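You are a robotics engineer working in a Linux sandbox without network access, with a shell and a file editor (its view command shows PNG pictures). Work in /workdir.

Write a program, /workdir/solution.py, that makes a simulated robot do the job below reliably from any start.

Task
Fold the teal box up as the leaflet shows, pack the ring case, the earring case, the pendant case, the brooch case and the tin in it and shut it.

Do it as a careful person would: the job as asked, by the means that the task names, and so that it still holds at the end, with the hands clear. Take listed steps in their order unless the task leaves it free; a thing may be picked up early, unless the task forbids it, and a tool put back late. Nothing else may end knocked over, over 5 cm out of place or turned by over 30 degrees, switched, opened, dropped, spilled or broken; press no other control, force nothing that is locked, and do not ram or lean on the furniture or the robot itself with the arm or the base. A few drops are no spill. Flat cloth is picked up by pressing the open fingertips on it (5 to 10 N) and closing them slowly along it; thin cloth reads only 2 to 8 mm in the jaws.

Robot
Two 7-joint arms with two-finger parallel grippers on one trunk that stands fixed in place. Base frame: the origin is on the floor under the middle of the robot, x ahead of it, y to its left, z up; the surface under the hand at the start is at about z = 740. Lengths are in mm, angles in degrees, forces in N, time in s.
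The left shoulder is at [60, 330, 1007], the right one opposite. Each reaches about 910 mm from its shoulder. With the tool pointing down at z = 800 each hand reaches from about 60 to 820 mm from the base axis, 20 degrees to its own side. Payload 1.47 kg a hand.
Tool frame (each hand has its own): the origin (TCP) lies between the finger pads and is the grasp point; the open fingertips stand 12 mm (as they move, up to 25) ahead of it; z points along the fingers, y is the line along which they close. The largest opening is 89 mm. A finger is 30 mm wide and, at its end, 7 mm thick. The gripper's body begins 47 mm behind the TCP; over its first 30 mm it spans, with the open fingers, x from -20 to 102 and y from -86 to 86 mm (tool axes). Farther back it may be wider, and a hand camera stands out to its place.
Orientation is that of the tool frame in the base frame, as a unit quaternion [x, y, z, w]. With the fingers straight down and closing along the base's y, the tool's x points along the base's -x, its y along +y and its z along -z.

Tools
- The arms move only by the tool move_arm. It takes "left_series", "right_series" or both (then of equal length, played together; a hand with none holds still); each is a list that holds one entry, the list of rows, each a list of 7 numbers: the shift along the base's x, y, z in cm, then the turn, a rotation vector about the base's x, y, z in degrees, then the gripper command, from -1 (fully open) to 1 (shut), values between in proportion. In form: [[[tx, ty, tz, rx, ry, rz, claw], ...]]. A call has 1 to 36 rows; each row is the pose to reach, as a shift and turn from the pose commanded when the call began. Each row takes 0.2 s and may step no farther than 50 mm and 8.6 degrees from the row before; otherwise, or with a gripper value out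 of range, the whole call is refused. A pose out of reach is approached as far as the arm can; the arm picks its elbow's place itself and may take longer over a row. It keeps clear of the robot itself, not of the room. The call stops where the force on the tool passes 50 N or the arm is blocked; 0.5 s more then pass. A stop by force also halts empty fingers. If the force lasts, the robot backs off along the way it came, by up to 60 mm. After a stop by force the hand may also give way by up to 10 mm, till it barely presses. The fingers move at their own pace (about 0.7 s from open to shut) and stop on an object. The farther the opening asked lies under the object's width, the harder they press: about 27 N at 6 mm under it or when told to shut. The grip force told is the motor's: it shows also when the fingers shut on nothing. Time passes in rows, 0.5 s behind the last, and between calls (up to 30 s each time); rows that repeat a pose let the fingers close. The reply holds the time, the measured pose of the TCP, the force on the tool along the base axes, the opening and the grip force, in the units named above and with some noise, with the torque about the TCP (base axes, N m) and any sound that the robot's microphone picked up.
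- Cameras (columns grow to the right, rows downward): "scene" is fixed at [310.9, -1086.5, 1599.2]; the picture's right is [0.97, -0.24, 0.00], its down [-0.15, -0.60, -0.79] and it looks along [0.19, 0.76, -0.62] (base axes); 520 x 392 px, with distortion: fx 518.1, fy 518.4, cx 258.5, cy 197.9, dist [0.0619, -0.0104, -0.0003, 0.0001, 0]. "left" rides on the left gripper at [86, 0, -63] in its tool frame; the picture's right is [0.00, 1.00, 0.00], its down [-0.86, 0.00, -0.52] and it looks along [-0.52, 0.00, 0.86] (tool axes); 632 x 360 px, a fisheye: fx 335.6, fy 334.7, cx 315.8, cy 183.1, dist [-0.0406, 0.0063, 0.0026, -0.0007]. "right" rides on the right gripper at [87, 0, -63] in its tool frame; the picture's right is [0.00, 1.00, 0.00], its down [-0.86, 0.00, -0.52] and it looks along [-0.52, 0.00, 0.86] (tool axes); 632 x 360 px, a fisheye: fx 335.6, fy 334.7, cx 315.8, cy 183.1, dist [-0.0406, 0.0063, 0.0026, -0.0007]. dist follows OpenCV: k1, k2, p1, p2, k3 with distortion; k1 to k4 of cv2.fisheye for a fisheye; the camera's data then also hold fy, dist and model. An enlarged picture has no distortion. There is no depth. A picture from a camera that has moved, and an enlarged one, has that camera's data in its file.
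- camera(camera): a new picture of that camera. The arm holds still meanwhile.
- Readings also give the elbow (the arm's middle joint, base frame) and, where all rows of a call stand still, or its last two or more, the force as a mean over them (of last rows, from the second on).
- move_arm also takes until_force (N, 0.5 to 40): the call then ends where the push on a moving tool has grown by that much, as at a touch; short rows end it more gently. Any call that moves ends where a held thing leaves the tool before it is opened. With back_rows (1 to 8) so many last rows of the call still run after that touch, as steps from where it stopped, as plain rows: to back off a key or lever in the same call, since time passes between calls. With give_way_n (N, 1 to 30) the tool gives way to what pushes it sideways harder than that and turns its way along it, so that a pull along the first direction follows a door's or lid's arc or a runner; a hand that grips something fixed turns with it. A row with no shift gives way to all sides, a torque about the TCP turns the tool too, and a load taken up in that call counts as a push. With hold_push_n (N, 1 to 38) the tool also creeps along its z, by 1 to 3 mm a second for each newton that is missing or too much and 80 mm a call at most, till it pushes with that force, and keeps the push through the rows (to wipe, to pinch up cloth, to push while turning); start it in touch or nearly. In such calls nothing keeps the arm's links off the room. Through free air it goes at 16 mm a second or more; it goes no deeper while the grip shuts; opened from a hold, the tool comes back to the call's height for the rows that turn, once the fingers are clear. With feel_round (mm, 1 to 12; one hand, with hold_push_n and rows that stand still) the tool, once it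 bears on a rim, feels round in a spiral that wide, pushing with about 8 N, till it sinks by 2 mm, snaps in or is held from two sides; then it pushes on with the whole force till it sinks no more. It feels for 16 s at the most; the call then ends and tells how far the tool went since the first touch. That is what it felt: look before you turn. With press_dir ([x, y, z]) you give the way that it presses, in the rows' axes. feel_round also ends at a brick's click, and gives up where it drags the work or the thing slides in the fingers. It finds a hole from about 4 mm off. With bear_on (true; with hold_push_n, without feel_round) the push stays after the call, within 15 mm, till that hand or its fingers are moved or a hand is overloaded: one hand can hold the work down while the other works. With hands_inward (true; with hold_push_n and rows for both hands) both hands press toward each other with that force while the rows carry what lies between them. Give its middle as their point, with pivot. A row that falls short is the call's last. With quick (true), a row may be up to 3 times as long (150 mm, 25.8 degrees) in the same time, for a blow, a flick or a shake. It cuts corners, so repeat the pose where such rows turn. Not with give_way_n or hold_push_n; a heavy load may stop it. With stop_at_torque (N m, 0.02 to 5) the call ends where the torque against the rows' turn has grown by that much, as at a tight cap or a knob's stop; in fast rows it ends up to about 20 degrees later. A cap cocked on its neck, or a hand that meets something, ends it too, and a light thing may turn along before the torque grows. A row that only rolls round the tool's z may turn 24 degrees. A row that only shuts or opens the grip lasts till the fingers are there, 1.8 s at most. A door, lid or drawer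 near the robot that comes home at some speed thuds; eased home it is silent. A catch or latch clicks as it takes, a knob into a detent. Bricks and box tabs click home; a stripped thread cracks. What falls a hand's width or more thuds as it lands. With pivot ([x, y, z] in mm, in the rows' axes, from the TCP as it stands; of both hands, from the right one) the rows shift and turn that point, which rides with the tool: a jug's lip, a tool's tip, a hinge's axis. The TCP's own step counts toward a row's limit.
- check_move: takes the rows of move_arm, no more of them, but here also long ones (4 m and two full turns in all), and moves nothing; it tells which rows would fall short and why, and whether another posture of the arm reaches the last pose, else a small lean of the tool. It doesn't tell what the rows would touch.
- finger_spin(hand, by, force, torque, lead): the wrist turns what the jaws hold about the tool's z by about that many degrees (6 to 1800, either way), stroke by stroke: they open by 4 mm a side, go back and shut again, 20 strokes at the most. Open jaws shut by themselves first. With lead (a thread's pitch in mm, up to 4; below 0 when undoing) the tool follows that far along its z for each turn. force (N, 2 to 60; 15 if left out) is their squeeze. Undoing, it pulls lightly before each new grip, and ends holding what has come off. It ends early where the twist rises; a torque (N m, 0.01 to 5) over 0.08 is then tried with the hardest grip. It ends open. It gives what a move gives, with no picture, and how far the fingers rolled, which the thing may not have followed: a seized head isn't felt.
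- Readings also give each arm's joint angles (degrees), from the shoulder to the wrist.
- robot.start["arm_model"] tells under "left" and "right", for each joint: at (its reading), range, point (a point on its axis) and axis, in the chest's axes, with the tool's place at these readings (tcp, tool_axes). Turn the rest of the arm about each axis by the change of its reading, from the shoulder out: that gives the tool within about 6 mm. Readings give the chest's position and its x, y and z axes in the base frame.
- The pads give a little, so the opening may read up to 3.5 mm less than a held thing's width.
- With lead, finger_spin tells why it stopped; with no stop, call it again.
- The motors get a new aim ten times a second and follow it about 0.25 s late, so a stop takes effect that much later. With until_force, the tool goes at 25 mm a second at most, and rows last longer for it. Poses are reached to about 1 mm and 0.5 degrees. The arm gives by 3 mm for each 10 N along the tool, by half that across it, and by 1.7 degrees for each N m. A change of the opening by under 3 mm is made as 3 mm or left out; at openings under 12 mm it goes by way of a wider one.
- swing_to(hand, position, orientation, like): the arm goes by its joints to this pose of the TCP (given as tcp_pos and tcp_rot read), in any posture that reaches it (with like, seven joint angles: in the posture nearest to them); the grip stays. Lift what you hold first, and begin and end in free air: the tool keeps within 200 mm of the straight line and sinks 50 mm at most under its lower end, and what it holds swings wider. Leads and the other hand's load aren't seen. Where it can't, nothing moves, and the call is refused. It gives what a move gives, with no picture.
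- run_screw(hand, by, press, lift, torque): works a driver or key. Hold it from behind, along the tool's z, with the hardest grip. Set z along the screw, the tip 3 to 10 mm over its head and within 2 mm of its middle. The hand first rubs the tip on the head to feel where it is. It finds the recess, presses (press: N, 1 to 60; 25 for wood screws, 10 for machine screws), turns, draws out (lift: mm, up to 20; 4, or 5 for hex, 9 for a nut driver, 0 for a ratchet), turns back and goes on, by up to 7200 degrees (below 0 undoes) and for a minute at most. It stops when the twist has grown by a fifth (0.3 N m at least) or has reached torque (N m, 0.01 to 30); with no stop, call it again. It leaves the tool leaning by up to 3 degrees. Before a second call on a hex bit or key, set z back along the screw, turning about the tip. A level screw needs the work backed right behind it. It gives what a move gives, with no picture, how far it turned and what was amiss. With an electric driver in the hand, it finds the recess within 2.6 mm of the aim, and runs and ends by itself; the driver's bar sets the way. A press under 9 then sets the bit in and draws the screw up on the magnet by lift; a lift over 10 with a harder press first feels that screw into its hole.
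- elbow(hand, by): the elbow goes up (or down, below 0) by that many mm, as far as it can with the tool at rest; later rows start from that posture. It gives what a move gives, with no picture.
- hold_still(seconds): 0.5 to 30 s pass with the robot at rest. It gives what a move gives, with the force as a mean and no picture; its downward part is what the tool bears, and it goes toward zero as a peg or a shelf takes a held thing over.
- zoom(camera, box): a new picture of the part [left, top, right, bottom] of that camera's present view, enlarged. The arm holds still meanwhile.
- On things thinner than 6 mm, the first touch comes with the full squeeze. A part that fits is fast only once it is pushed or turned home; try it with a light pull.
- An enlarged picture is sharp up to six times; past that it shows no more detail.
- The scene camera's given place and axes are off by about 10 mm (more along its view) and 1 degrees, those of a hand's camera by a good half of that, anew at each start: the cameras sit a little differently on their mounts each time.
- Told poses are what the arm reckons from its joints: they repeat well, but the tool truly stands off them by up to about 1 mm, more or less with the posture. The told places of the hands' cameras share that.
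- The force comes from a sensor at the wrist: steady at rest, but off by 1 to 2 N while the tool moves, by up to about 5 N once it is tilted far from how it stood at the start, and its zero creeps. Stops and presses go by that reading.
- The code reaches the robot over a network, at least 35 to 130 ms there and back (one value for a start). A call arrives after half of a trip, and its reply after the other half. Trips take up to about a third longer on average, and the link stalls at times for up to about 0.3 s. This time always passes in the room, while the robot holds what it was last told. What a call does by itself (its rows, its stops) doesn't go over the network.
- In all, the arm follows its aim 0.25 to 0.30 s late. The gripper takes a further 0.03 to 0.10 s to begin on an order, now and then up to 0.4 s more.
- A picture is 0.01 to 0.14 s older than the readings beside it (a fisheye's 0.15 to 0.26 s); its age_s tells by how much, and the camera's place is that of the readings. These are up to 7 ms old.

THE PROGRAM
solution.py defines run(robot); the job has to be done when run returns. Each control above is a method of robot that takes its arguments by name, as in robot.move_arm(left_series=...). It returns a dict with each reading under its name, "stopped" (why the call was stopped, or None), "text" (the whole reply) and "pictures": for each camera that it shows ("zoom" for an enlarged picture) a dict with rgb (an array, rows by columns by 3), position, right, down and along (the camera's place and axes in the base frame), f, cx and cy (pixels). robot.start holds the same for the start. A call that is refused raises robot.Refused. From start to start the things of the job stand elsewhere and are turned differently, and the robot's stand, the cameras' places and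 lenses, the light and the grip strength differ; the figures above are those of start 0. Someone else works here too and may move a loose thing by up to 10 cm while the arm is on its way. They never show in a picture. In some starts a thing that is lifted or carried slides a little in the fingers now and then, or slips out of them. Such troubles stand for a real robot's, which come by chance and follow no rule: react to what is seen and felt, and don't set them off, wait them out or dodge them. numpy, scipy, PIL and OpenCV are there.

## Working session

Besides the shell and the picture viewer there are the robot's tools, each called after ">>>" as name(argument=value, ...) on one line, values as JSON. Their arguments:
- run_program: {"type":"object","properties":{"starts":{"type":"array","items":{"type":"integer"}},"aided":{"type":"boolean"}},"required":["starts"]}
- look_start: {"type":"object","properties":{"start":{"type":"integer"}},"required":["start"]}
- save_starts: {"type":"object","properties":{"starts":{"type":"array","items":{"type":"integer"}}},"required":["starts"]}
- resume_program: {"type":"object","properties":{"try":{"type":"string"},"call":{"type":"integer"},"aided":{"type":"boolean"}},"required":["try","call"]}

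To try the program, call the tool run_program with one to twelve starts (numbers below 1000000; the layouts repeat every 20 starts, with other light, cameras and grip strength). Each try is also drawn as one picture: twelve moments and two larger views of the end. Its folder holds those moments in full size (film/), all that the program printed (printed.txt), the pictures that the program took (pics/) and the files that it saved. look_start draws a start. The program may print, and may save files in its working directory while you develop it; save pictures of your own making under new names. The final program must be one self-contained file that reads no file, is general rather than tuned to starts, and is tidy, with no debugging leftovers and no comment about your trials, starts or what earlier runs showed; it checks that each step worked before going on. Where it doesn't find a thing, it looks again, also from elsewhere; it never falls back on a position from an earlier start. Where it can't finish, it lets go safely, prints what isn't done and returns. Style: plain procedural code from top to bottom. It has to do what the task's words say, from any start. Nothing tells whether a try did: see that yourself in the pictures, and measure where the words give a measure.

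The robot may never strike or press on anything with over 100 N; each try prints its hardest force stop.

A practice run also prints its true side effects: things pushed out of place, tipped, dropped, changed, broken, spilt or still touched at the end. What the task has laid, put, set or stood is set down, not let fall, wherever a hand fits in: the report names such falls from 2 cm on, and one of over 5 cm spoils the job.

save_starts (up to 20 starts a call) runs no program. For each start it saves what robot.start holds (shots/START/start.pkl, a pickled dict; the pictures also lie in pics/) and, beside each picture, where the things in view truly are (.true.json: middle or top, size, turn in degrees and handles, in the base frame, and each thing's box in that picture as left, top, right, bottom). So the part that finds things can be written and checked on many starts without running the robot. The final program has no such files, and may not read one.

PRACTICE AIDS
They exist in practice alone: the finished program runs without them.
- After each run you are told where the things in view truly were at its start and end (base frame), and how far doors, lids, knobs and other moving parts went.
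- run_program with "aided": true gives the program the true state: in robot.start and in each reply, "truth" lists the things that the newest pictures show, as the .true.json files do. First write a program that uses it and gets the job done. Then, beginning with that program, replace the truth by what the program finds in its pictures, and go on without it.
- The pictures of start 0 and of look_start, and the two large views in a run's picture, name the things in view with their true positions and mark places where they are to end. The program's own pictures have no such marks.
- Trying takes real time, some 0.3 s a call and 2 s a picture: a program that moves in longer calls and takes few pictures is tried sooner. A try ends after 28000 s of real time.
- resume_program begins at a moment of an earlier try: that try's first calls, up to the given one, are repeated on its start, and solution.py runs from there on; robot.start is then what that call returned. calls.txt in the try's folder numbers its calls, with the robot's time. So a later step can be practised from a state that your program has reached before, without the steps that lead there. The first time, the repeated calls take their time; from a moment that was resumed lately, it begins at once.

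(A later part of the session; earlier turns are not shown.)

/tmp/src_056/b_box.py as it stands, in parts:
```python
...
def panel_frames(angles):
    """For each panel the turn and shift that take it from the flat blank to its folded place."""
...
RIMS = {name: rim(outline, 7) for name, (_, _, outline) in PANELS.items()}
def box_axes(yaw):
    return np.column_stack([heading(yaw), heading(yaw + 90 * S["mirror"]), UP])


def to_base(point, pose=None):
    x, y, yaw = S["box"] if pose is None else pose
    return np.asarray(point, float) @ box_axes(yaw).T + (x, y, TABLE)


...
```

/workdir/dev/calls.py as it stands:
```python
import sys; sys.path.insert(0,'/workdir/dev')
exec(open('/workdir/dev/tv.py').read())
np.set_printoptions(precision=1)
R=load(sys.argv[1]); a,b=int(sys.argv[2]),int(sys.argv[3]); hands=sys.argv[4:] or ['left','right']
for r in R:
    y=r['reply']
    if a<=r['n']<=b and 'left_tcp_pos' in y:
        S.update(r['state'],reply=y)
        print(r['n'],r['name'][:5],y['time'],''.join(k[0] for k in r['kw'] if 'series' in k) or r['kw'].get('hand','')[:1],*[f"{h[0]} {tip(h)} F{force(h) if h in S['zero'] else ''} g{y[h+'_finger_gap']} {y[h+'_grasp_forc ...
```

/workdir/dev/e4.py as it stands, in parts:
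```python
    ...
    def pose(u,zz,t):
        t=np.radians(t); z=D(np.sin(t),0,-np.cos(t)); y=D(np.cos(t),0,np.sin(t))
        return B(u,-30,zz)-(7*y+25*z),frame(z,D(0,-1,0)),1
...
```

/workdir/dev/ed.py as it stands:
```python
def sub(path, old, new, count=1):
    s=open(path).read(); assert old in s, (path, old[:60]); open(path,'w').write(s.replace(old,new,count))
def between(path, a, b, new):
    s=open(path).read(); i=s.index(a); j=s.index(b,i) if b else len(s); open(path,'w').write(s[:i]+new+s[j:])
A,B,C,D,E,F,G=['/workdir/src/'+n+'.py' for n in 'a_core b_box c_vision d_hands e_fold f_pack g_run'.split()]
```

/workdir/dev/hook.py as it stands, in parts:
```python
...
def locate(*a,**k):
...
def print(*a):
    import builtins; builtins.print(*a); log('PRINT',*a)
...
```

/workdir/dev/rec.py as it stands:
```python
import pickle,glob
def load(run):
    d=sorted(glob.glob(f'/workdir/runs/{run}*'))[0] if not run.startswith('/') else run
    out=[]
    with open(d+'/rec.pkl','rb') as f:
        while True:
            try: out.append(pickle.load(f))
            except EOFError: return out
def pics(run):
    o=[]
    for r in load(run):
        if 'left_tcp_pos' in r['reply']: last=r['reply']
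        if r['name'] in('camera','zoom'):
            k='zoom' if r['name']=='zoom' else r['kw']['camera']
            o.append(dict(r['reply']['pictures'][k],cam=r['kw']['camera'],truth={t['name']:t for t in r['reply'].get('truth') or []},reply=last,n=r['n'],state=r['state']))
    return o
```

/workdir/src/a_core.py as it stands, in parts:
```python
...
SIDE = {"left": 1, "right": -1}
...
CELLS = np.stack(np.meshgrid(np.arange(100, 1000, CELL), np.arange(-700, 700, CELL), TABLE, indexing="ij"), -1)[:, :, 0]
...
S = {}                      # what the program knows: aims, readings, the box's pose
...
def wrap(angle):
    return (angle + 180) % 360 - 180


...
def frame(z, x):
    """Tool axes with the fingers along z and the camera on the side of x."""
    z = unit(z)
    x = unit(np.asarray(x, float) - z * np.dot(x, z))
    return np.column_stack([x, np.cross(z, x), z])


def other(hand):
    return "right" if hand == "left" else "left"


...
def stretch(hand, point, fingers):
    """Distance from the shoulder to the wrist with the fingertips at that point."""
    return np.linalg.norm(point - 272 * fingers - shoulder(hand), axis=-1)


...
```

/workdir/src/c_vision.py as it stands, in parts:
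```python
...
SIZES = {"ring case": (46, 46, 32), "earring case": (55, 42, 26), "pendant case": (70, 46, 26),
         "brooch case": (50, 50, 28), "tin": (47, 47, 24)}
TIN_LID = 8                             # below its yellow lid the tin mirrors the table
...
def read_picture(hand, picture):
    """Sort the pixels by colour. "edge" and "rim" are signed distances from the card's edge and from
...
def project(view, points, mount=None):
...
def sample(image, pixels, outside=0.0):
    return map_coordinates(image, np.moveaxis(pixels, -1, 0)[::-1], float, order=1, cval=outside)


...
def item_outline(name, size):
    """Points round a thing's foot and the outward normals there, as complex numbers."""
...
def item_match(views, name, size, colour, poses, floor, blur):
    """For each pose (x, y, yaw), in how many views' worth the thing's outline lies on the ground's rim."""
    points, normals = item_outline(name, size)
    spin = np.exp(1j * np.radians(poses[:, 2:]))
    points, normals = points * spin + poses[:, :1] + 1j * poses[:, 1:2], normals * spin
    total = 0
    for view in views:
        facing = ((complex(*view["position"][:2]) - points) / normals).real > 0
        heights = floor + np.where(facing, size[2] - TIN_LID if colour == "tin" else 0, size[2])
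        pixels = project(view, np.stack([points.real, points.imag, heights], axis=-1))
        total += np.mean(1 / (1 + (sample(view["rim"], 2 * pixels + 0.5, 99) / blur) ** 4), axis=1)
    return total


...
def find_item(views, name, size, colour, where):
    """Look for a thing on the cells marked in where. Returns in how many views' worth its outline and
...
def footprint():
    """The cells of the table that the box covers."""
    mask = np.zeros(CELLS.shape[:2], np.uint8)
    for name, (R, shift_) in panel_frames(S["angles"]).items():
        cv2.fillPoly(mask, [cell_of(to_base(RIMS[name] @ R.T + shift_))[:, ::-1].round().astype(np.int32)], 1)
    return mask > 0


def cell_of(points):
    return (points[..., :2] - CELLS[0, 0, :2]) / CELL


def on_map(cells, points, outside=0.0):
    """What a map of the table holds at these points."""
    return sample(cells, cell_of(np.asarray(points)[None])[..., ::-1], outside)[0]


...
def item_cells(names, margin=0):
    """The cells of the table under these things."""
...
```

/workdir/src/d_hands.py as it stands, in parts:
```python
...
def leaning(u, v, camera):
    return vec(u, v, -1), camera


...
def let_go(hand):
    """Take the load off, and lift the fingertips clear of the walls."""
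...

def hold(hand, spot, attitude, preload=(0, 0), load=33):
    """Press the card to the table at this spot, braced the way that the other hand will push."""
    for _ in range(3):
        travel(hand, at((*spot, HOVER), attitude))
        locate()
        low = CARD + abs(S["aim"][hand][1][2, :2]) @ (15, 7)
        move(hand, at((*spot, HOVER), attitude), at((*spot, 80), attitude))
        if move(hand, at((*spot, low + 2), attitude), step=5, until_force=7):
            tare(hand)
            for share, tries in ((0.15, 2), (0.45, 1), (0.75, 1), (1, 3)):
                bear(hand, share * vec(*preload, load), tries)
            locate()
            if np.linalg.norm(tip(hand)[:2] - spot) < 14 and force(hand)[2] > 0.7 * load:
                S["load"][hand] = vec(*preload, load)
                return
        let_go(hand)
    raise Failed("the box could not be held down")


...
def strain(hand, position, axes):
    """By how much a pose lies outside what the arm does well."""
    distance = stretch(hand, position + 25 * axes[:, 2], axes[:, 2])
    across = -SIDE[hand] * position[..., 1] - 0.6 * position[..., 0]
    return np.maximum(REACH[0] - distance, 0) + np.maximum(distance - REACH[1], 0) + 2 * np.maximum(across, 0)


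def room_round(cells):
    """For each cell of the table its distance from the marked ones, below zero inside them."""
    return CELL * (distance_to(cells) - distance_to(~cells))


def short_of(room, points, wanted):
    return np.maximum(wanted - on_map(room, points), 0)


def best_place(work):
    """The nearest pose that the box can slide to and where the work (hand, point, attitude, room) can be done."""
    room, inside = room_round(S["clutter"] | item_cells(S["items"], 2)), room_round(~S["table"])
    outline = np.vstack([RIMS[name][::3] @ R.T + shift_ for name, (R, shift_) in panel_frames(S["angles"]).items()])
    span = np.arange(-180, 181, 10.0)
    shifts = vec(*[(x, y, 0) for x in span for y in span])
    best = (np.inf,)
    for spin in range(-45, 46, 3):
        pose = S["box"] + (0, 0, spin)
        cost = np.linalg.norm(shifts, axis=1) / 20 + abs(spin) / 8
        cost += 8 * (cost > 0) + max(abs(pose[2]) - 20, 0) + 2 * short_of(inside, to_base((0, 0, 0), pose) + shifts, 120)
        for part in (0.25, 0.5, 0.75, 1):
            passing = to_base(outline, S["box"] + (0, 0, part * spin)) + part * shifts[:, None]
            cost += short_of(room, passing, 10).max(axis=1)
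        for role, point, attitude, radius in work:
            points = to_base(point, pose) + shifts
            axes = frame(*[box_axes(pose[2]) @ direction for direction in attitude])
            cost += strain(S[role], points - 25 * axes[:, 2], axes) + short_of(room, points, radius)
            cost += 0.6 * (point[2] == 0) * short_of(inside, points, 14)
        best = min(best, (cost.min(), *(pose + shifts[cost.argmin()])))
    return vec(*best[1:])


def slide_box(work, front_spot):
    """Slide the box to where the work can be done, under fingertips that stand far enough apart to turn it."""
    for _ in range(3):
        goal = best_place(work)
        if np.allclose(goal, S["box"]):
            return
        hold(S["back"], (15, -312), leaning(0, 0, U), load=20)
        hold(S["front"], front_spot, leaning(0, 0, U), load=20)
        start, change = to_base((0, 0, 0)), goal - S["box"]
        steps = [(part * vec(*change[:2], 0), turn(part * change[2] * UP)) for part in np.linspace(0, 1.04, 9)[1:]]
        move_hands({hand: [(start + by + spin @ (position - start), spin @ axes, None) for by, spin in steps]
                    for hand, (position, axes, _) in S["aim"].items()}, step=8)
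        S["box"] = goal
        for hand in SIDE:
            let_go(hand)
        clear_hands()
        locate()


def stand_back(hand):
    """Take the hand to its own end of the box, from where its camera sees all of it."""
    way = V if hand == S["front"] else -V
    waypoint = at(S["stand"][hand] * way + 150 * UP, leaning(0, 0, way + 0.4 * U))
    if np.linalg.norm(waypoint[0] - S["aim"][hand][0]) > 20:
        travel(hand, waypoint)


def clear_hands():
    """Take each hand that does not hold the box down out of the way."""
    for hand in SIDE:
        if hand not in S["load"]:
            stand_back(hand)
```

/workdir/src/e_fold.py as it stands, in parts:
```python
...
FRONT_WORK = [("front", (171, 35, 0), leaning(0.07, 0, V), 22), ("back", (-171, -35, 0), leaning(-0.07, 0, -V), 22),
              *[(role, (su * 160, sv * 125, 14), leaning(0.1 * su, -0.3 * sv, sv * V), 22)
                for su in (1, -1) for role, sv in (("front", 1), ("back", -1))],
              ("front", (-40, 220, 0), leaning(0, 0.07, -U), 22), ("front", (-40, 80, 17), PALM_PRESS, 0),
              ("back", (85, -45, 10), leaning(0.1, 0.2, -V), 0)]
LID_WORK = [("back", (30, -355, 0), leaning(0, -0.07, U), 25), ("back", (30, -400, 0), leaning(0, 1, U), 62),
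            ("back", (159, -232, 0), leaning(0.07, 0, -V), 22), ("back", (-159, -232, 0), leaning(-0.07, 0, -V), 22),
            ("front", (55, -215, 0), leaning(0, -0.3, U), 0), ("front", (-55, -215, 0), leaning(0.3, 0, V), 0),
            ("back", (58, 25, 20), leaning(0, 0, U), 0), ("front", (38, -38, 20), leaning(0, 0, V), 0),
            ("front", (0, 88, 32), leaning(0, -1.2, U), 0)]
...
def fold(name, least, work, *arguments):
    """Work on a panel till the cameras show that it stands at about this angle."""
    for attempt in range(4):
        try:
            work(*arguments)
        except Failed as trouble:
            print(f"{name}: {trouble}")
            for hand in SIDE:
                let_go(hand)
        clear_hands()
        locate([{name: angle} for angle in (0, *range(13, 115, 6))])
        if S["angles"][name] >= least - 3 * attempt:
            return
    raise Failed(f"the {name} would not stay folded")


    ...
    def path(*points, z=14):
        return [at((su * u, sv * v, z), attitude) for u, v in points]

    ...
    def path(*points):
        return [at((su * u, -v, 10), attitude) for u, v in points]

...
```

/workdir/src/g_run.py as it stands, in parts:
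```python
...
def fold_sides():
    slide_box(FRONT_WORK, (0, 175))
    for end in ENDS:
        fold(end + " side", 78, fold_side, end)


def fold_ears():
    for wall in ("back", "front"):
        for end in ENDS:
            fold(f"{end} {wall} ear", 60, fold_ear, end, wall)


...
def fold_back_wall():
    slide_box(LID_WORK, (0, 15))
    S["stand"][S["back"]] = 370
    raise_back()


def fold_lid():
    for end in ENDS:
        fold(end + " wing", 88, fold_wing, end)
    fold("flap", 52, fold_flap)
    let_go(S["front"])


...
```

```bash
cd /workdir; cat > /tmp/a.py <<'E'
exec(open('/workdir/dev/tv.py').read())
import os
log=lambda *a: None
def mk(k):
  def item_match(views, name, size, colour, poses, floor, blur):
    points, normals = item_outline(name, size)
    spin = np.exp(1j * np.radians(poses[:, 2:]))
    points, normals = points * spin + poses[:, :1] + 1j * poses[:, 1:2], normals * spin
    total = 0
    for view in views:
        facing = ((complex(*view["position"][:2]) - points) / normals).real > 0
        heights = floor + np.where(facing, size[2] - TIN_LID if colour == "tin" else 0, size[2])
        pixels = project(view, np.stack([points.real, points.imag, heights], axis=-1))
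        close = max(k / np.linalg.norm(view["position"] - (*poses[0, :2], floor)), 1)
        total += np.mean(1 / (1 + (sample(view["rim"], 2 * pixels + 0.5, 99) / blur / close) ** 4), axis=1)
    return total
  return item_match
res=[]
for d in sorted(glob.glob('/workdir/runs/0[5-7]*_start*')):
    if not os.path.exists(d+'/rec.pkl'): continue
    R=load(d); 
    for i,r in enumerate(R):
        if r['name']!='camera' or r['kw']['camera']=='scene': continue
        h=r['kw']['camera']; p=r['reply']['pictures'][h]; st=r['state']
        if not(45<r['aim'][h][2]<80) or 'sizes' not in st or 'colours' not in st: continue
        T={t['name']:t for t in r['reply'].get('truth') or []}
        for n in SIZES:
            if n in st['items'] and np.linalg.norm(st['items'][n][:2]-r['aim'][h][0][:2])<30 and r['aim'][h][0][2]>830 and n not in st['packed']:
                S.update(st); v=read_picture(h,p); o=[]
                where=np.linalg.norm(CELLS[..., :2] - S["items"][n][:2], axis=-1) < 60
                for k in (0,335,420):
                    item_match=mk(k); s,pose=find_item([v],n,S['sizes'][n],S['colours'][n],where)
                    e=(np.linalg.norm(pose[:2]-T[n]['centre'][:2]),abs(wrap(4*(pose[2]-T[n]['yaw']))/4)*(n!='tin')) if n in T and pose is not None else (np.nan,np.nan)
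                    o+=[s,*e]
                res.append(o); print(d[-11:],r['n'],n[:4],np.round(o,2))
print(np.nanmedian(res,0),np.nanpercentile(res,90,0),np.nanpercentile(res,10,0))
E
timeout 550 python3 /tmp/a.py | tail -70
```

```text
066_start55 640 ring [0.81  nan  nan 0.91  nan  nan 0.95  nan  nan]
066_start55 677 ring [0.86  nan  nan 0.95  nan  nan 0.98  nan  nan]
066_start55 689 ring [0.77  nan  nan 0.9   nan  nan 0.96  nan  nan]
066_start55 693 earr [0.75  nan  nan 0.77  nan  nan 0.81  nan  nan]
066_start55 705 earr [0.77  nan  nan 0.79  nan  nan 0.79  nan  nan]
066_start55 709 pend [0.72  nan  nan 0.76  nan  nan 0.79  nan  nan]
066_start55 718 pend [0.79  nan  nan 0.87  nan  nan 0.94  nan  nan]
066_start55 734 pend [0.53  nan  nan 0.65  nan  nan 0.76  nan  nan]
066_start55 740 broo [0.88  nan  nan 0.98  nan  nan 0.99  nan  nan]
066_start55 753 broo [0.82  nan  nan 0.91  nan  nan 0.95  nan  nan]
066_start55 756 tin [0.78  nan  nan 0.94  nan  nan 0.97  nan  nan]
066_start55 766 tin [0.77  nan  nan 0.9   nan  nan 0.96  nan  nan]
066_start55 768 tin [0.79  nan  nan 0.96  nan  nan 0.98  nan  nan]
066_start55 781 tin [0.73  nan  nan 0.81  nan  nan 0.84  nan  nan]
077_start46 651 ring [0.7   nan  nan 0.79  nan  nan 0.82  nan  nan]
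077_start46 663 ring [0.88  nan  nan 0.95  nan  nan 0.98  nan  nan]
077_start46 667 earr [0.99  nan  nan 1.    nan  nan 1.    nan  nan]
077_start46 679 earr [0.7   nan  nan 0.75  nan  nan 0.77  nan  nan]
077_start46 695 pend [0.56  nan  nan 0.69  nan  nan 0.78  nan  nan]
077_start46 701 broo [0.84  nan  nan 0.92  nan  nan 0.95  nan  nan]
077_start46 714 broo [0.96  nan  nan 0.99  nan  nan 0.99  nan  nan]
077_start46 717 tin [0.54  nan  nan 0.83  nan  nan 0.92  nan  nan]
077_start46 745 tin [0.56  nan  nan 0.81  nan  nan 0.9   nan  nan]
077_start46 749 tin [0.52  nan  nan 0.68  nan  nan 0.81  nan  nan]
077_start46 777 tin [0.56  nan  nan 0.83  nan  nan 0.91  nan  nan]
077_start46 781 tin [0.5   nan  nan 0.68  nan  nan 0.82  nan  nan]
077_start46 809 tin [0.56  nan  nan 0.82  nan  nan 0.91  nan  nan]
077_start46 813 tin [0.5   nan  nan 0.68  nan  nan 0.81  nan  nan]
077_start46 841 tin [0.56  nan  nan 0.82  nan  nan 0.91  nan  nan]
077_start46 845 tin [0.52  nan  nan 0.73  nan  nan 0.84  nan  nan]
077_start46 873 tin [0.56  nan  nan 0.82  nan  nan 0.91  nan  nan]
077_start46 877 tin [0.54  nan  nan 0.73  nan  nan 0.85  nan  nan]
077_start46 905 tin [0.57  nan  nan 0.82  nan  nan 0.91  nan  nan]
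077_start46 909 tin [0.51  nan  nan 0.68  nan  nan 0.81  nan  nan]
077_start46 937 tin [0.58  nan  nan 0.82  nan  nan 0.91  nan  nan]
077_start46 941 tin [0.51  nan  nan 0.7   nan  nan 0.84  nan  nan]
077_start63 633 ring [0.73  nan  nan 0.84  nan  nan 0.89  nan  nan]
077_start63 645 ring [0.88  nan  nan 0.95  nan  nan 0.98  nan  nan]
077_start63 649 earr [0.98  nan  nan 1.    nan  nan 1.    nan  nan]
077_start63 661 earr [0.73  nan  nan 0.77  nan  nan 0.79  nan  nan]
077_start63 677 pend [0.65  nan  nan 0.72  nan  nan 0.8   nan  nan]
077_start63 694 pend [0.32  nan  nan 0.33  nan  nan 0.34  nan  nan]
077_start63 700 pend [0.59  nan  nan 0.79  nan  nan 0.89  nan  nan]
077_start63 703 broo [0.79  nan  nan 0.96  nan  nan 0.98  nan  nan]
077_start63 716 broo [0.83  nan  nan 0.94  nan  nan 0.97  nan  nan]
077_start63 719 tin [0.71  nan  nan 0.85  nan  nan 0.88  nan  nan]
077_start63 732 tin [0.71  nan  nan 0.77  nan  nan 0.81  nan  nan]
[0.71  nan  nan 0.82  nan  nan 0.91  nan  nan] [0.88  nan  nan 0.96  nan  nan 0.98  nan  nan] [0.52  nan  nan 0.68  nan  nan 0.79  nan  nan]/tmp/a.py:36: RuntimeWarning: All-NaN slice encountered
  print(np.nanmedian(res,0),np.nanpercentile(res,90,0),np.nanpercentile(res,10,0))
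numpy/lib/_nanfunctions_impl.py:1617: RuntimeWarning: All-NaN slice encountered
  return fnb._ureduce(a,
```

```bash
cd /workdir; dev/L 077_start47 170 | cut -c1-170 | grep -v -e '^  over' -e carry -e roll -e sink -e press -e home -e tuck -e pull| head -90; python3 dev/calls.py 077_start47 496 508
```

```text
=== 077_start47
    item ring case 3.6 [444.  480.   85.6] ((46, 46, 32), 'ring case')
    item earring case 5.5 [617.4 230.  -25.2] ((55, 42, 26), 'earring case')
    item pendant case 4.6 [688.  365.8 107. ] ((70, 46, 26), 'pendant case')
    item tin 4.1 [ 552.  -415.4   13. ] ((47, 47, 24), 'tin')
    item brooch case 5.4 [ 417.4 -349.4  -73. ] ((50, 50, 28), 'brooch case')
    share 1.0
MARK fold_sides  call 29 t 40.6 [12, -16, 9, 142, 3, 53, 100] [31, 4, -2, 122, 0, 54, 85]
MARK slide_box  call 29 t 40.6 [12, -16, 9, 142, 3, 53, 100] [31, 4, -2, 122, 0, 54, 85]
    share 1.0
    share 1.0
    share 0.9
    share 0.6
    share 1.0
MARK fold_side far call 66 t 95.3 [12, -11, 10, 138, 2, 53, 101] [29, 6, -1, 118, 0, 56, 82]
    share 1.0
    share 0.9
    share 0.9
MARK fold_side near call 122 t 180.7 [13, -12, 8, 138, 2, 53, 101] [17, 23, 18, 128, 20, 25, 92]
    share 0.9
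    share 0.9
    share 0.9
MARK fold_side near call 177 t 264.7 [5, 15, 23, 142, 27, 12, 106] [30, 7, -3, 118, 0, 55, 81]
    share 0.9
MARK fold_ears  call 191 t 292.8 [5, 15, 23, 142, 27, 12, 106] [29, 7, -2, 117, 0, 55, 80]
MARK fold_ear far back call 191 t 292.8 [5, 15, 23, 142, 27, 12, 106] [29, 7, -2, 117, 0, 55, 80]
  ear [-0.4 -0.5 -0.1]
    share 0.8
MARK fold_ear near back call 202 t 316.1 [5, 15, 23, 142, 28, 12, 106] [32, 8, -4, 117, 1, 56, 79]
  ear [ 0.1 -0.4  0. ]
    share 0.9
MARK fold_ear far front call 213 t 339.2 [6, 15, 23, 142, 27, 12, 106] [33, 8, -6, 117, 1, 56, 79]
    share 0.9
    share 0.9
   call 234 t 372.0 stopped in row 23 (left hand): the force on the tool changed []
PRINT far front ear: the fingers met something on their way down
    share 0.9
MARK fold_ear far front call 245 t 387.6 [18, -13, 4, 140, 1, 53, 105] [31, 8, -4, 116, 1, 56, 79]
    share 0.9
    share 0.8
   call 262 t 412.9 stopped in row 23 (left hand): the force on the tool changed []
PRINT far front ear: the fingers met something on their way down
    share 0.9
MARK fold_ear far front call 273 t 428.4 [18, -13, 4, 140, 1, 53, 105] [32, 8, -4, 116, 1, 56, 80]
    share 0.9
    share 0.9
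  ear [ 1.5  0.1 -4.7]
    share 0.8
MARK fold_ear near front call 299 t 472.9 [10, -13, 11, 140, 3, 53, 103] [21, 26, 15, 121, 18, 28, 92]
  ear [0.6 0.2 0.1]
    share 0.9
MARK fold_front_wall  call 311 t 501.1 [15, -14, 6, 140, 2, 53, 104] [21, 26, 16, 121, 18, 28, 92]
front up [0.2 1.9 1.2]
   call 342 t 560.2 stopped in row 3 (left hand): the held thing left the tool;  []
   call 345 t 564.9 stopped in row 3 (left hand): the held thing left the tool;  []
   call 347 t 567.7 stopped in row 3 (left hand): the held thing left the tool;  []
   call 355 t 580.3 stopped in row 3 (left hand): the held thing left the tool;  []
MARK lock_front  call 358 t 584.3 [97, 21, -60, 142, 35, 32, -156] [22, 26, 14, 121, 18, 28, 92]
   call 372 t 603.0  ['heard: click, click']
    share 0.9
    share 0.8
    share 0.9
MARK fold_back_wall  call 412 t 676.6 [14, -14, 7, 141, 2, 53, 104] [33, 9, -5, 115, 1, 56, 79]
MARK slide_box  call 412 t 676.6 [14, -14, 7, 141, 2, 53, 104] [33, 9, -5, 115, 1, 56, 79]
MARK raise_back  call 412 t 676.6 [14, -14, 7, 141, 2, 53, 104] [33, 9, -5, 115, 1, 56, 79]
    share 0.9
    share 0.9
MARK pinch_flap right call 429 t 703.5 [50, 42, -5, 97, 26, 27, 40] [6, 9, -3, 115, 1, 56, 54]
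pinched [  29.9 -309.9   18.2] 3.1 [1.6 2.  0.4]
    share 0.9
    share 0.7
    share 0.8
    share 0.6
MARK fold_lid  call 499 t 822.5 [72, 47, -20, 88, -2, 40, 166] [4, 10, -2, 114, 0, 56, 54]
MARK fold_wing far call 499 t 822.5 [72, 47, -20, 88, -2, 40, 166] [4, 10, -2, 114, 0, 56, 54]
   call 502 t 830.2 stopped in row 21 (right hand): the force on the tool change []
PRINT far wing: the fingers met something on their way down
   call 504 t 834.1  ['left hand out of reach, approached as far as the arm can: row 9 (row 9: the arm would meet the other arm; short by 14.0 mm and 0.0 degrees)']
MARK give_up  call 504 t 834.1 [73, 42, -22, 88, -2, 46, 165] [20, 45, -3, 82, 3, 49, 89]
   call 505 t 835.6  ['left hand out of reach, approached as far as the arm can: row 4 (row 4: the arm would meet the other arm; short by 16.0 mm and 0.0 degrees)']
PRINT left hand: a pose was out of reach
PRINT Stopped: a pose was out of reach. Not done: the wings and the flap, packing, shutting.
MARK end call 506 t 838.4 [72, 42, -22, 88, -2, 46, 165] [21, 38, -4, 78, 3, 59, 90]
496 move_ 816.8 r l [ -54.5 -216.6    2.4] F[-7.   0.8 29.2] g0.0 22.2 r [  29.8 -338.3   49.3] F[-0.1  0.  -0.1] g11.9 0.1 
497 move_ 818.4 r l [ -54.5 -216.6    2.4] F[-6.9  0.8 29.1] g0.0 22.2 r [  29.5 -337.7  152.1] F[-0.1  0.   0.1] g11.9 0.1 
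498 swing 821.0 r l [ -54.5 -216.6    2.4] F[-6.9  0.7 28.8] g0.0 22.0 r [  -0.4 -369.8  149.4] F[1.6 1.4 2.2] g11.9 0.1 
499 move_ 822.5 r l [ -54.5 -216.6    2.4] F[-6.9  0.8 29.1] g0.0 21.8 r [  -0.5 -369.5  149.9] F[1.7 1.5 2. ] g0.0 22.9 
500 swing 824.2 r l [ -54.5 -216.6    2.4] F[-7.4  2.3 29.9] g0.0 22.2 r [ 166.6 -231.2  145.4] F[ 0.3 -0.3 -0. ] g0.0 22.6 
501 move_ 825.5 r l [ -54.4 -216.7    2.4] F[-7.   0.9 29.3] g0.0 22.0 r [ 167.2 -231.8  116.2] F[ 0.4 -0.3 -0.3] g0.0 23.1 
502 move_ 830.2 r l [ -54.1 -216.     3.5] F[-6.8  0.5 29.1] g0.0 22.7 r [ 168.2 -231.    24.7] F[-2.7  0.4  5.1] g0.0 23.1 stopped in row 21 (right hand): the force on the tool changed by as mu
503 move_ 831.7 l l [ -53.7 -217.1    2.7] F[-7.9  3.5 31.2] g0.0 22.1 r [ 167.2 -231.1   25.1] F[-0.3  0.1  0.3] g0.0 22.9 
504 move_ 834.1 l l [ -53.6 -217.7   58.1] F[-0.   0.2  0.1] g0.0 22.5 r [ 167.5 -231.2   24.6] F[-0.1 -0.1  0.3] g0.0 22.3 
505 move_ 835.6 l l [ -53.5 -217.7   58. ] F[-0.1  0.   0.1] g0.0 22.3 r [ 167.5 -231.2   24.6] F[-0.4  0.1  0.3] g0.0 22.7 
506 move_ 838.4 r l [ -53.5 -217.7   58. ] F[-0.   0.1  0.2] g0.0 22.0 r [ 166.8 -232.1  115. ] F[-0.3  0.1  0.4] g0.0 22.5 
```

```bash
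cd /workdir; python3 - <<'E'
exec(open('dev/ed.py').read())
sub(C,'''        total += np.mean(1 / (1 + (sample(view["rim"], 2 * pixels + 0.5, 99) / blur) ** 4), axis=1)''','''        nearness = max(380 / np.linalg.norm(view["position"] - (*poses[0, :2], floor)), 1)
        total += np.mean(1 / (1 + (sample(view["rim"], 2 * pixels + 0.5, 99) / blur / nearness) ** 4), axis=1)''')
E
ls runs/077_start47 runs/077_start47/film; cat /tmp/t10.py; cat > /tmp/a.py <<'E'
exec(open('/workdir/dev/tv.py').read())
R=load('077_start47')
for n in (28,66,234,412,499):
    print(n,R[n-1]['state'].get('box'))
import pickle
st=pickle.load(open('/workdir/runs/077_start47/state499.pkl','rb')); S.update(st)
im=np.full((*CELLS.shape[:2],3),255,np.uint8); im[~S['table']]=128; im[S['clutter']]=(0,0,0); im[item_cells(S['items'])]=(0,0,255); im[footprint()]=(160,160,0)
c=cell_of(to_base((168,-231,0))).round().astype(int); im[c[0]-1:c[0]+2,c[1]-1:c[1]+2]=(255,0,255)
im=cv2.resize(im[::-1,::-1],None,fx=2,fy=2,interpolation=cv2.INTER_NEAREST)
f=sorted(glob.glob('/workdir/runs/077_start47/film/*'))[-1]; a=cv2.imread(f); a=cv2.resize(a,None,fx=im.shape[0]/a.shape[0],fy=im.shape[0]/a.shape[0])
cv2.imwrite('/workdir/v/m.png',np.hstack([im,a]))
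E
python3 /tmp/a.py
```

```text
runs/077_start47:
calls.txt
film
film.png
log.txt
pics
printed.txt
rec.pkl
solution.py
state122.pkl
state177.pkl
state191.pkl
state202.pkl
state213.pkl
state245.pkl
state273.pkl
state29.pkl
state299.pkl
state311.pkl
state358.pkl
state378.pkl
state390.pkl
state412.pkl
state429.pkl
state467.pkl
state499.pkl
state504.pkl
state506.pkl
state66.pkl

runs/077_start47/film:
00_0s.png
01_32s.png
02_70s.png
03_94s.png
04_137s.png
05_197s.png
06_274s.png
07_381s.png
08_524s.png
09_614s.png
10_724s.png
11_838s.png
exec(open('/workdir/dev/tv.py').read())
LOG=[]
def log(*a): LOG.append(a)
import os
for s in map(int,sys.argv[1:]):
    f=f'/tmp/map2_{s}.pkl'
    if os.path.exists(f): S.update(pickle.load(open(f,'rb')))
    else:
        Vs,T=survey(s); S.update(items={},sizes=dict(SIZES),packed=[],colours={n:n for n in SIZES}); map_table(Vs)
        S['front'],S['back']=list(SIDE)[::S['mirror']]
        S['box0']=S['box']; S['box']=S['box1']=best_place(FRONT_WORK)
        S['angles'].update({n:90 for n in PANELS if 'side' in n or 'front' in n or n in('wall top','inner wall')}); S['angles'].update({'far back ear':98,'near back ear':98})
        S['box']=best_place(LID_WORK); S['angles'].update({'far wing':94,'near wing':94,'flap':66})
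        pickle.dump(S,open(f,'wb'))
    S['aim']={h:(vec(400,0,900),frame(-UP,(0,SIDE[h],0)),0) for h in SIDE}
    o=[]; t0=time.time()
    for n in SLOTS:
        g=choose_grasp(n)[1]; c=LOG[-1][4]; t=f"{n[:3]} c{c:.0f}"
        k=0
        while not fits_slot(n,g) and k<2:
            sp=free_spot(n,g); t+=f" L{np.degrees(np.arccos(-g[1][2,2])):.0f} w{g[2]}>{np.linalg.norm(sp-foot(n)):.0f}mm c{grasp_cost(n,sp[None],g)[0]:.0f}"
            S['items'][n]=vec(*sp[:2],S['items'][n][2]); g=choose_grasp(n)[1]; t+=f"/{LOG[-1][4]:.0f}"; k+=1
        p,g2=free_slot(n,g); d=to_box(p)[:2]-SLOTS[n][:2]
        st=strain(g2[0],p+g2[3]+25*UP,g2[1])
        if np.abs(d).max()>.1 or LOG[-1][-1]<3 or st>0: t+=f" slot{d.round()} r{LOG[-1][-1]:.0f} s{st:.0f}"
        S['items'][n]=vec(*p[:2],bearing(g2[1][:,0 if g2[2]==S['sizes'][n][1] else 1])); o.append(t)
    print(s,S['box0'].round(),S['box1'].round(),S['box'].round(),'\n    ',' | '.join(o),f'{time.time()-t0:.0f}s',flush=True)
28 [436.61  47.5   13.  ]
66 [457.51  37.33  12.89]
234 [456.14  42.86  15.97]
412 [455.61  51.77  16.95]
499 [459.11  45.86  17.  ]
```

View /workdir/v/m.png

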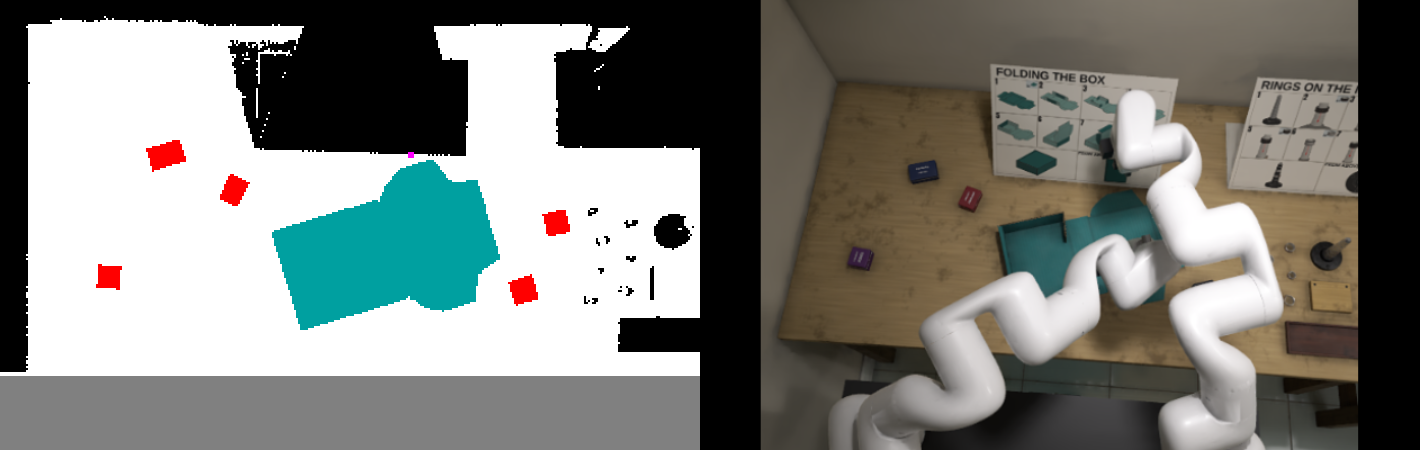

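```bash
cd /workdir; cat > /tmp/terms.py <<'E'
def terms(work,pose):
    room, inside = room_round(S["clutter"] | item_cells(S["items"], 2)), room_round(~S["table"])
    o=[]
    for i,(role, point, attitude, radius) in enumerate(work):
        p=to_base(point,pose)[None]; axes = frame(*[box_axes(pose[2]) @ d for d in attitude])
        a,b,c=strain(S[role], p - 25 * axes[:, 2], axes)[0],short_of(room, p, radius)[0],(point[2] == 0) * short_of(inside, p, 14)[0]
        if a>0.5: o.append(f'{point[:2]}:strain{a:.0f}(d{stretch(S[role],p,axes[:,2])[0]:.0f})')
        if b>0.5: o.append(f'{point[:2]}:ROOM{b:.0f}')
        if c>0.5: o.append(f'{point[:2]}:edge{c:.0f}')
    outline = np.vstack([RIMS[name][::3] @ R.T + shift_ for name, (R, shift_) in panel_frames(S["angles"]).items()])
    m=on_map(room,to_base(outline,pose)).min()
    return ' '.join(o)+f' out{m:.0f}'
E
cat > /tmp/a.py <<'E'
exec(open('/workdir/dev/tv.py').read()); exec(open('/tmp/terms.py').read())
import pickle
for n,w in ((29,FRONT_WORK),(412,LID_WORK)):
    S.update(pickle.load(open(f'/workdir/runs/077_start47/state{n}.pkl','rb')))
    g=best_place(w); print(S['box'],terms(w,S['box']),'\n ->',g,terms(w,g))
for s in range(20):
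    S.update(pickle.load(open(f'/tmp/map2_{s}.pkl','rb'))); b2=S['box']; A=S['angles']
    S['angles']={n:0 for n in A}; t1=terms(FRONT_WORK,S['box1']); S['angles']={**A,'far wing':0,'near wing':0,'flap':0}
    print(s,S['box0'].round(),S['box1'].round(),t1,'\n      ',b2.round(),terms(LID_WORK,b2))
E
python3 /tmp/a.py
```

```text
[437.51  47.33  12.89] (-160, 125):strain18(d232) out21 
 -> [457.51  37.33  12.89]  out20
[458.49  51.34  16.27] (159, -232):ROOM6 out14 
 -> [458.49  51.34  16.27] (159, -232):ROOM6 out14
0 [535.  15.  -3.] [535.  15.  -3.] (171, 35):strain6(d691) out36 
       [545.  45.  -6.]  out52
1 [452. 142. -36.] [472. 162. -18.] (-171, -35):strain2(d567) out10 
       [422. 182.  -3.] (-159, -232):edge8 out11
2 [587. -75. -23.] [527. -35.  10.]  out25 
       [487.  -5.  10.]  out64
3 [399.  26. -15.] [399.  26. -15.]  out27 
       [399.  26.   6.]  out24
4 [460.  -4.  -3.] [460.  -4.  -3.]  out31 
       [460.  -4.  -3.]  out52
5 [531. -30. -16.] [531. -30.  11.]  out51 
       [491.  -0.  11.]  out83
6 [469.  31.  10.] [469.  61.  10.]  out16 
       [469.  61.  10.] (30, -400):ROOM7 out16
7 [437.  48.  13.] [457.  38.  13.]  out22 
       [457.  58.  13.]  out28
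8 [458.  77. -31.] [458.  77. -19.]  out28 
       [488. 107. -19.]  out88
9 [441. 136.   3.] [441. 136.  -3.]  out54 
       [441. 166.  -3.]  out67
10 [528.  46. -22.] [508.  36. -22.]  out12 
       [538.  76. -19.]  out67
11 [443. 123.   8.] [473.  63.  17.]  out12 
       [493.  83.  -7.]  out18
12 [579. -55.   6.] [539. -25.   9.] (171, 35):strain15(d700) out8 
       [529. -45.  -9.]  out47
13 [611.   2. -22.] [541. -28.  17.] (-171, -35):edge25 (160, -125):strain1(d686) out10 
       [521.  42.  14.]  out55
14 [625.  96.  -9.] [575. 176.  -9.] (171, 35):strain1(d686) (-171, -35):edge9 (85, -45):strain1(d686) out21 
       [555.  46.  -6.] (-159, -232):edge42 out13
15 [590. -18. -13.] [550.  12.  11.] (-171, -35):edge25 out38 
       [530.  62.  11.]  out75
16 [371. 114.  14.] [391. 114. -16.]  out43 
       [421. 144. -13.]  out52
17 [562.  -4.   9.] [532. -34.   3.]  out19 
       [532. -34.   3.]  out90
18 [564. -14. -21.] [554.  26.   9.] (-171, -35):edge23 out25 
       [534.  56.   9.]  out60
19 [476.  44. -13.] [476.  44. -13.] (-171, -35):edge9 out40 
       [476.  74.   8.]  out34
```

```bash
cd /workdir; python3 - <<'E'
exec(open('dev/ed.py').read())
sub(D,'''            cost += strain(S[role], points - 25 * axes[:, 2], axes) + short_of(room, points, radius)
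''','''            cost += strain(S[role], points - 25 * axes[:, 2], axes)
            cost += 3 * short_of(room, points, radius + 4) + 0.6 * short_of(room, points, radius + 16)
''')
sub(D,'''def slide_box(work, front_spot):
    """Slide the box to where the work can be done, under fingertips that stand far enough apart to turn it."""
    for _ in range(3):
        goal = best_place(work)
        if np.allclose(goal, S["box"]):
            return
        hold(S["back"], (15, -312), leaning(0, 0, U), load=20)
        hold(S["front"], front_spot, leaning(0, 0, U), load=20)
''','''def slide_box():
    """Slide the box to where the work at hand can be done, under fingertips that stand far enough apart to turn it."""
    for _ in range(3):
        goal = best_place(S["work"])
        if np.allclose(goal, S["box"]):
            return
        for holder in list(S["load"]):
            let_go(holder)
            stand_back(holder)
        hold(S["back"], (15, -312 if S["angles"]["flap"] < 8 else -255), leaning(0, 0, U), load=20)
        hold(S["front"], (0, 175 if S["angles"]["front wall"] < 8 else 15), leaning(0, 0, U), load=20)
''')
sub(D,'''def hold(hand, spot''','''def holder_last():
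    """Both hands, in the order in which they can be lifted: the one that holds the box down may be under the other."""
    return sorted(SIDE, key=lambda hand: hand in S["load"])


def hold(hand, spot''')
sub(E,'''            for hand in SIDE:
                let_go(hand)
        clear_hands()
        locate([{name: angle} for angle in (0, *range(13, 115, 6))])
        if S["angles"][name] >= least - 3 * attempt:
            return
''','''            for hand in holder_last():
                let_go(hand)
        clear_hands()
        locate([{name: angle} for angle in (0, *range(13, 115, 6))])
        if S["angles"][name] >= least - 3 * attempt:
            return
        slide_box()
''')
sub(G,'''    slide_box(FRONT_WORK, (0, 175))
''','''    S["work"] = FRONT_WORK
    slide_box()
''')
sub(G,'''def fold_ears():
''','''def fold_ears():
    S["work"] = FRONT_WORK[2:]
    slide_box()
''')
sub(G,'''    slide_box(LID_WORK, (0, 15))
''','''    S["work"] = LID_WORK
    slide_box()
''')
sub(G,'''def fold_lid():
''','''def fold_lid():
    slide_box()
''')
sub(G,'''    for hand in SIDE:
        try:
            if "carried"''','''    for hand in holder_last():
        try:
            if "carried"''')
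E
cat > /tmp/a.py <<'E'
exec(open('/workdir/dev/tv.py').read()); exec(open('/tmp/terms.py').read())
import pickle
for s in map(int,sys.argv[1:]):
    S.update(pickle.load(open(f'/tmp/map2_{s}.pkl','rb'))); b1,b2=S['box1'],S['box']; A=S['angles']
    S['angles']={n:0 for n in A}; S['box']=S['box0']; t0=time.time(); S['box']=n1=best_place(FRONT_WORK); t0=time.time()-t0; t1=terms([(*w[:3],w[3]+10*(w[3]>0)) for w in FRONT_WORK],n1); again=best_place(FRONT_WORK)-n1
    S['angles']={**A,'far wing':0,'near wing':0,'flap':0}; S['box']=n2=best_place(LID_WORK)
    print(s,S['box0'].round(),b1.round(),'->',n1.round(),t1,again if again.any() else '','\n      ',b2.round(),'->',n2.round(),terms([(*w[:3],w[3]+10*(w[3]>0)) for w in LID_WORK],n2),f'{t0:.0f}s',flush=True)
E
nproc; for g in "0 1 2 3 4" "5 6 7 8 9" "10 11 12 13 14" "15 16 17 18 19"; do python3 /tmp/a.py $g > "/tmp/o_${g%% *}.txt" & done; wait; cat /tmp/o_0.txt /tmp/o_5.txt /tmp/o_10.txt /tmp/o_15.txt
```

```text
2
0 [535.  15.  -3.] [535.  15.  -3.] -> [535.  15.  -3.] (171, 35):strain6(d691) out36  
       [545.  45.  -6.] -> [535.  65.  -3.]  out61 5s
1 [452. 142. -36.] [472. 162. -18.] -> [472. 162. -18.] (-171, -35):strain2(d567) out10  
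       [422. 182.  -3.] -> [432. 182.  -6.] (-159, -232):edge9 out15 4s
2 [587. -75. -23.] [527. -35.  10.] -> [527. -35.  10.]  out25  
       [487.  -5.  10.] -> [497.   5.   7.]  out67 4s
3 [399.  26. -15.] [399.  26. -15.] -> [419.   6. -18.]  out30  
       [399.  26.   6.] -> [419.  66.   0.]  out36 5s
4 [460.  -4.  -3.] [460.  -4.  -3.] -> [450.  -4.  -3.]  out33  
       [460.  -4.  -3.] -> [450.  -4.  -3.]  out59 5s
5 [531. -30. -16.] [531. -30.  11.] -> [531. -30.  11.]  out51  
       [491.  -0.  11.] -> [491.  -0.  11.]  out83 4s
6 [469.  31.  10.] [469.  61.  10.] -> [499.  71.  -5.]  out18  
       [469.  61.  10.] -> [499.  71.  -5.]  out20 4s
7 [437.  48.  13.] [457.  38.  13.] -> [437.  38.   4.]  out14  
       [457.  58.  13.] -> [447.  78.   7.]  out49 4s
8 [458.  77. -31.] [458.  77. -19.] -> [458.  77. -16.]  out29  
       [488. 107. -19.] -> [478. 127. -16.]  out97 5s
9 [441. 136.   3.] [441. 136.  -3.] -> [441. 136.  -3.]  out54  
       [441. 166.  -3.] -> [431. 176.  -0.]  out64 5s
10 [528.  46. -22.] [508.  36. -22.] -> [498.   6. -19.]  out23  
       [538.  76. -19.] -> [518.  86. -10.]  out73 4s
11 [443. 123.   8.] [473.  63.  17.] -> [463.  63.  20.] (-160, 125):strain9(d241) out10  
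       [493.  83.  -7.] -> [423. 163.  20.]  out39 5s
12 [579. -55.   6.] [539. -25.   9.] -> [539. -25.   9.] (171, 35):strain15(d700) out8  
       [529. -45.  -9.] -> [529. -55. -12.]  out54 4s
13 [611.   2. -22.] [541. -28.  17.] -> [541. -28.  17.] (-171, -35):edge25 (160, -125):strain1(d686) out10  
       [521.  42.  14.] -> [521.  42.  14.]  out55 5s
14 [625.  96.  -9.] [575. 176.  -9.] -> [575. 176.  -9.] (171, 35):strain1(d686) (-171, -35):edge9 (85, -45):strain1(d686) out21  
       [555.  46.  -6.] -> [555.  46.  -6.] (-159, -232):edge42 out13 5s
15 [590. -18. -13.] [550.  12.  11.] -> [550.  -8.  14.] (-171, -35):edge21 (160, -125):strain3(d688) out40  
       [530.  62.  11.] -> [520.  72.  14.]  out76 5s
16 [371. 114.  14.] [391. 114. -16.] -> [391. 114. -16.]  out43  
       [421. 144. -13.] -> [431. 164. -16.]  out63 4s
17 [562.  -4.   9.] [532. -34.   3.] -> [532. -34.   3.]  out19  
       [532. -34.   3.] -> [532. -34.   3.]  out90 4s
18 [564. -14. -21.] [554.  26.   9.] -> [554.  26.   9.] (-171, -35):edge23 out25  
       [534.  56.   9.] -> [544.  56.   6.]  out61 4s
19 [476.  44. -13.] [476.  44. -13.] -> [476.  44. -13.] (-171, -35):edge9 out40  
       [476.  74.   8.] -> [486. 124.   5.]  out66 4s
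```

```bash
cd /workdir; dev/B; rm /tmp/map2_*.pkl; (python3 /tmp/t10.py $(seq 0 19) > /tmp/t10.out 2>&1 &)
```

```text
UNDEFINED {'RESUMES'}
```

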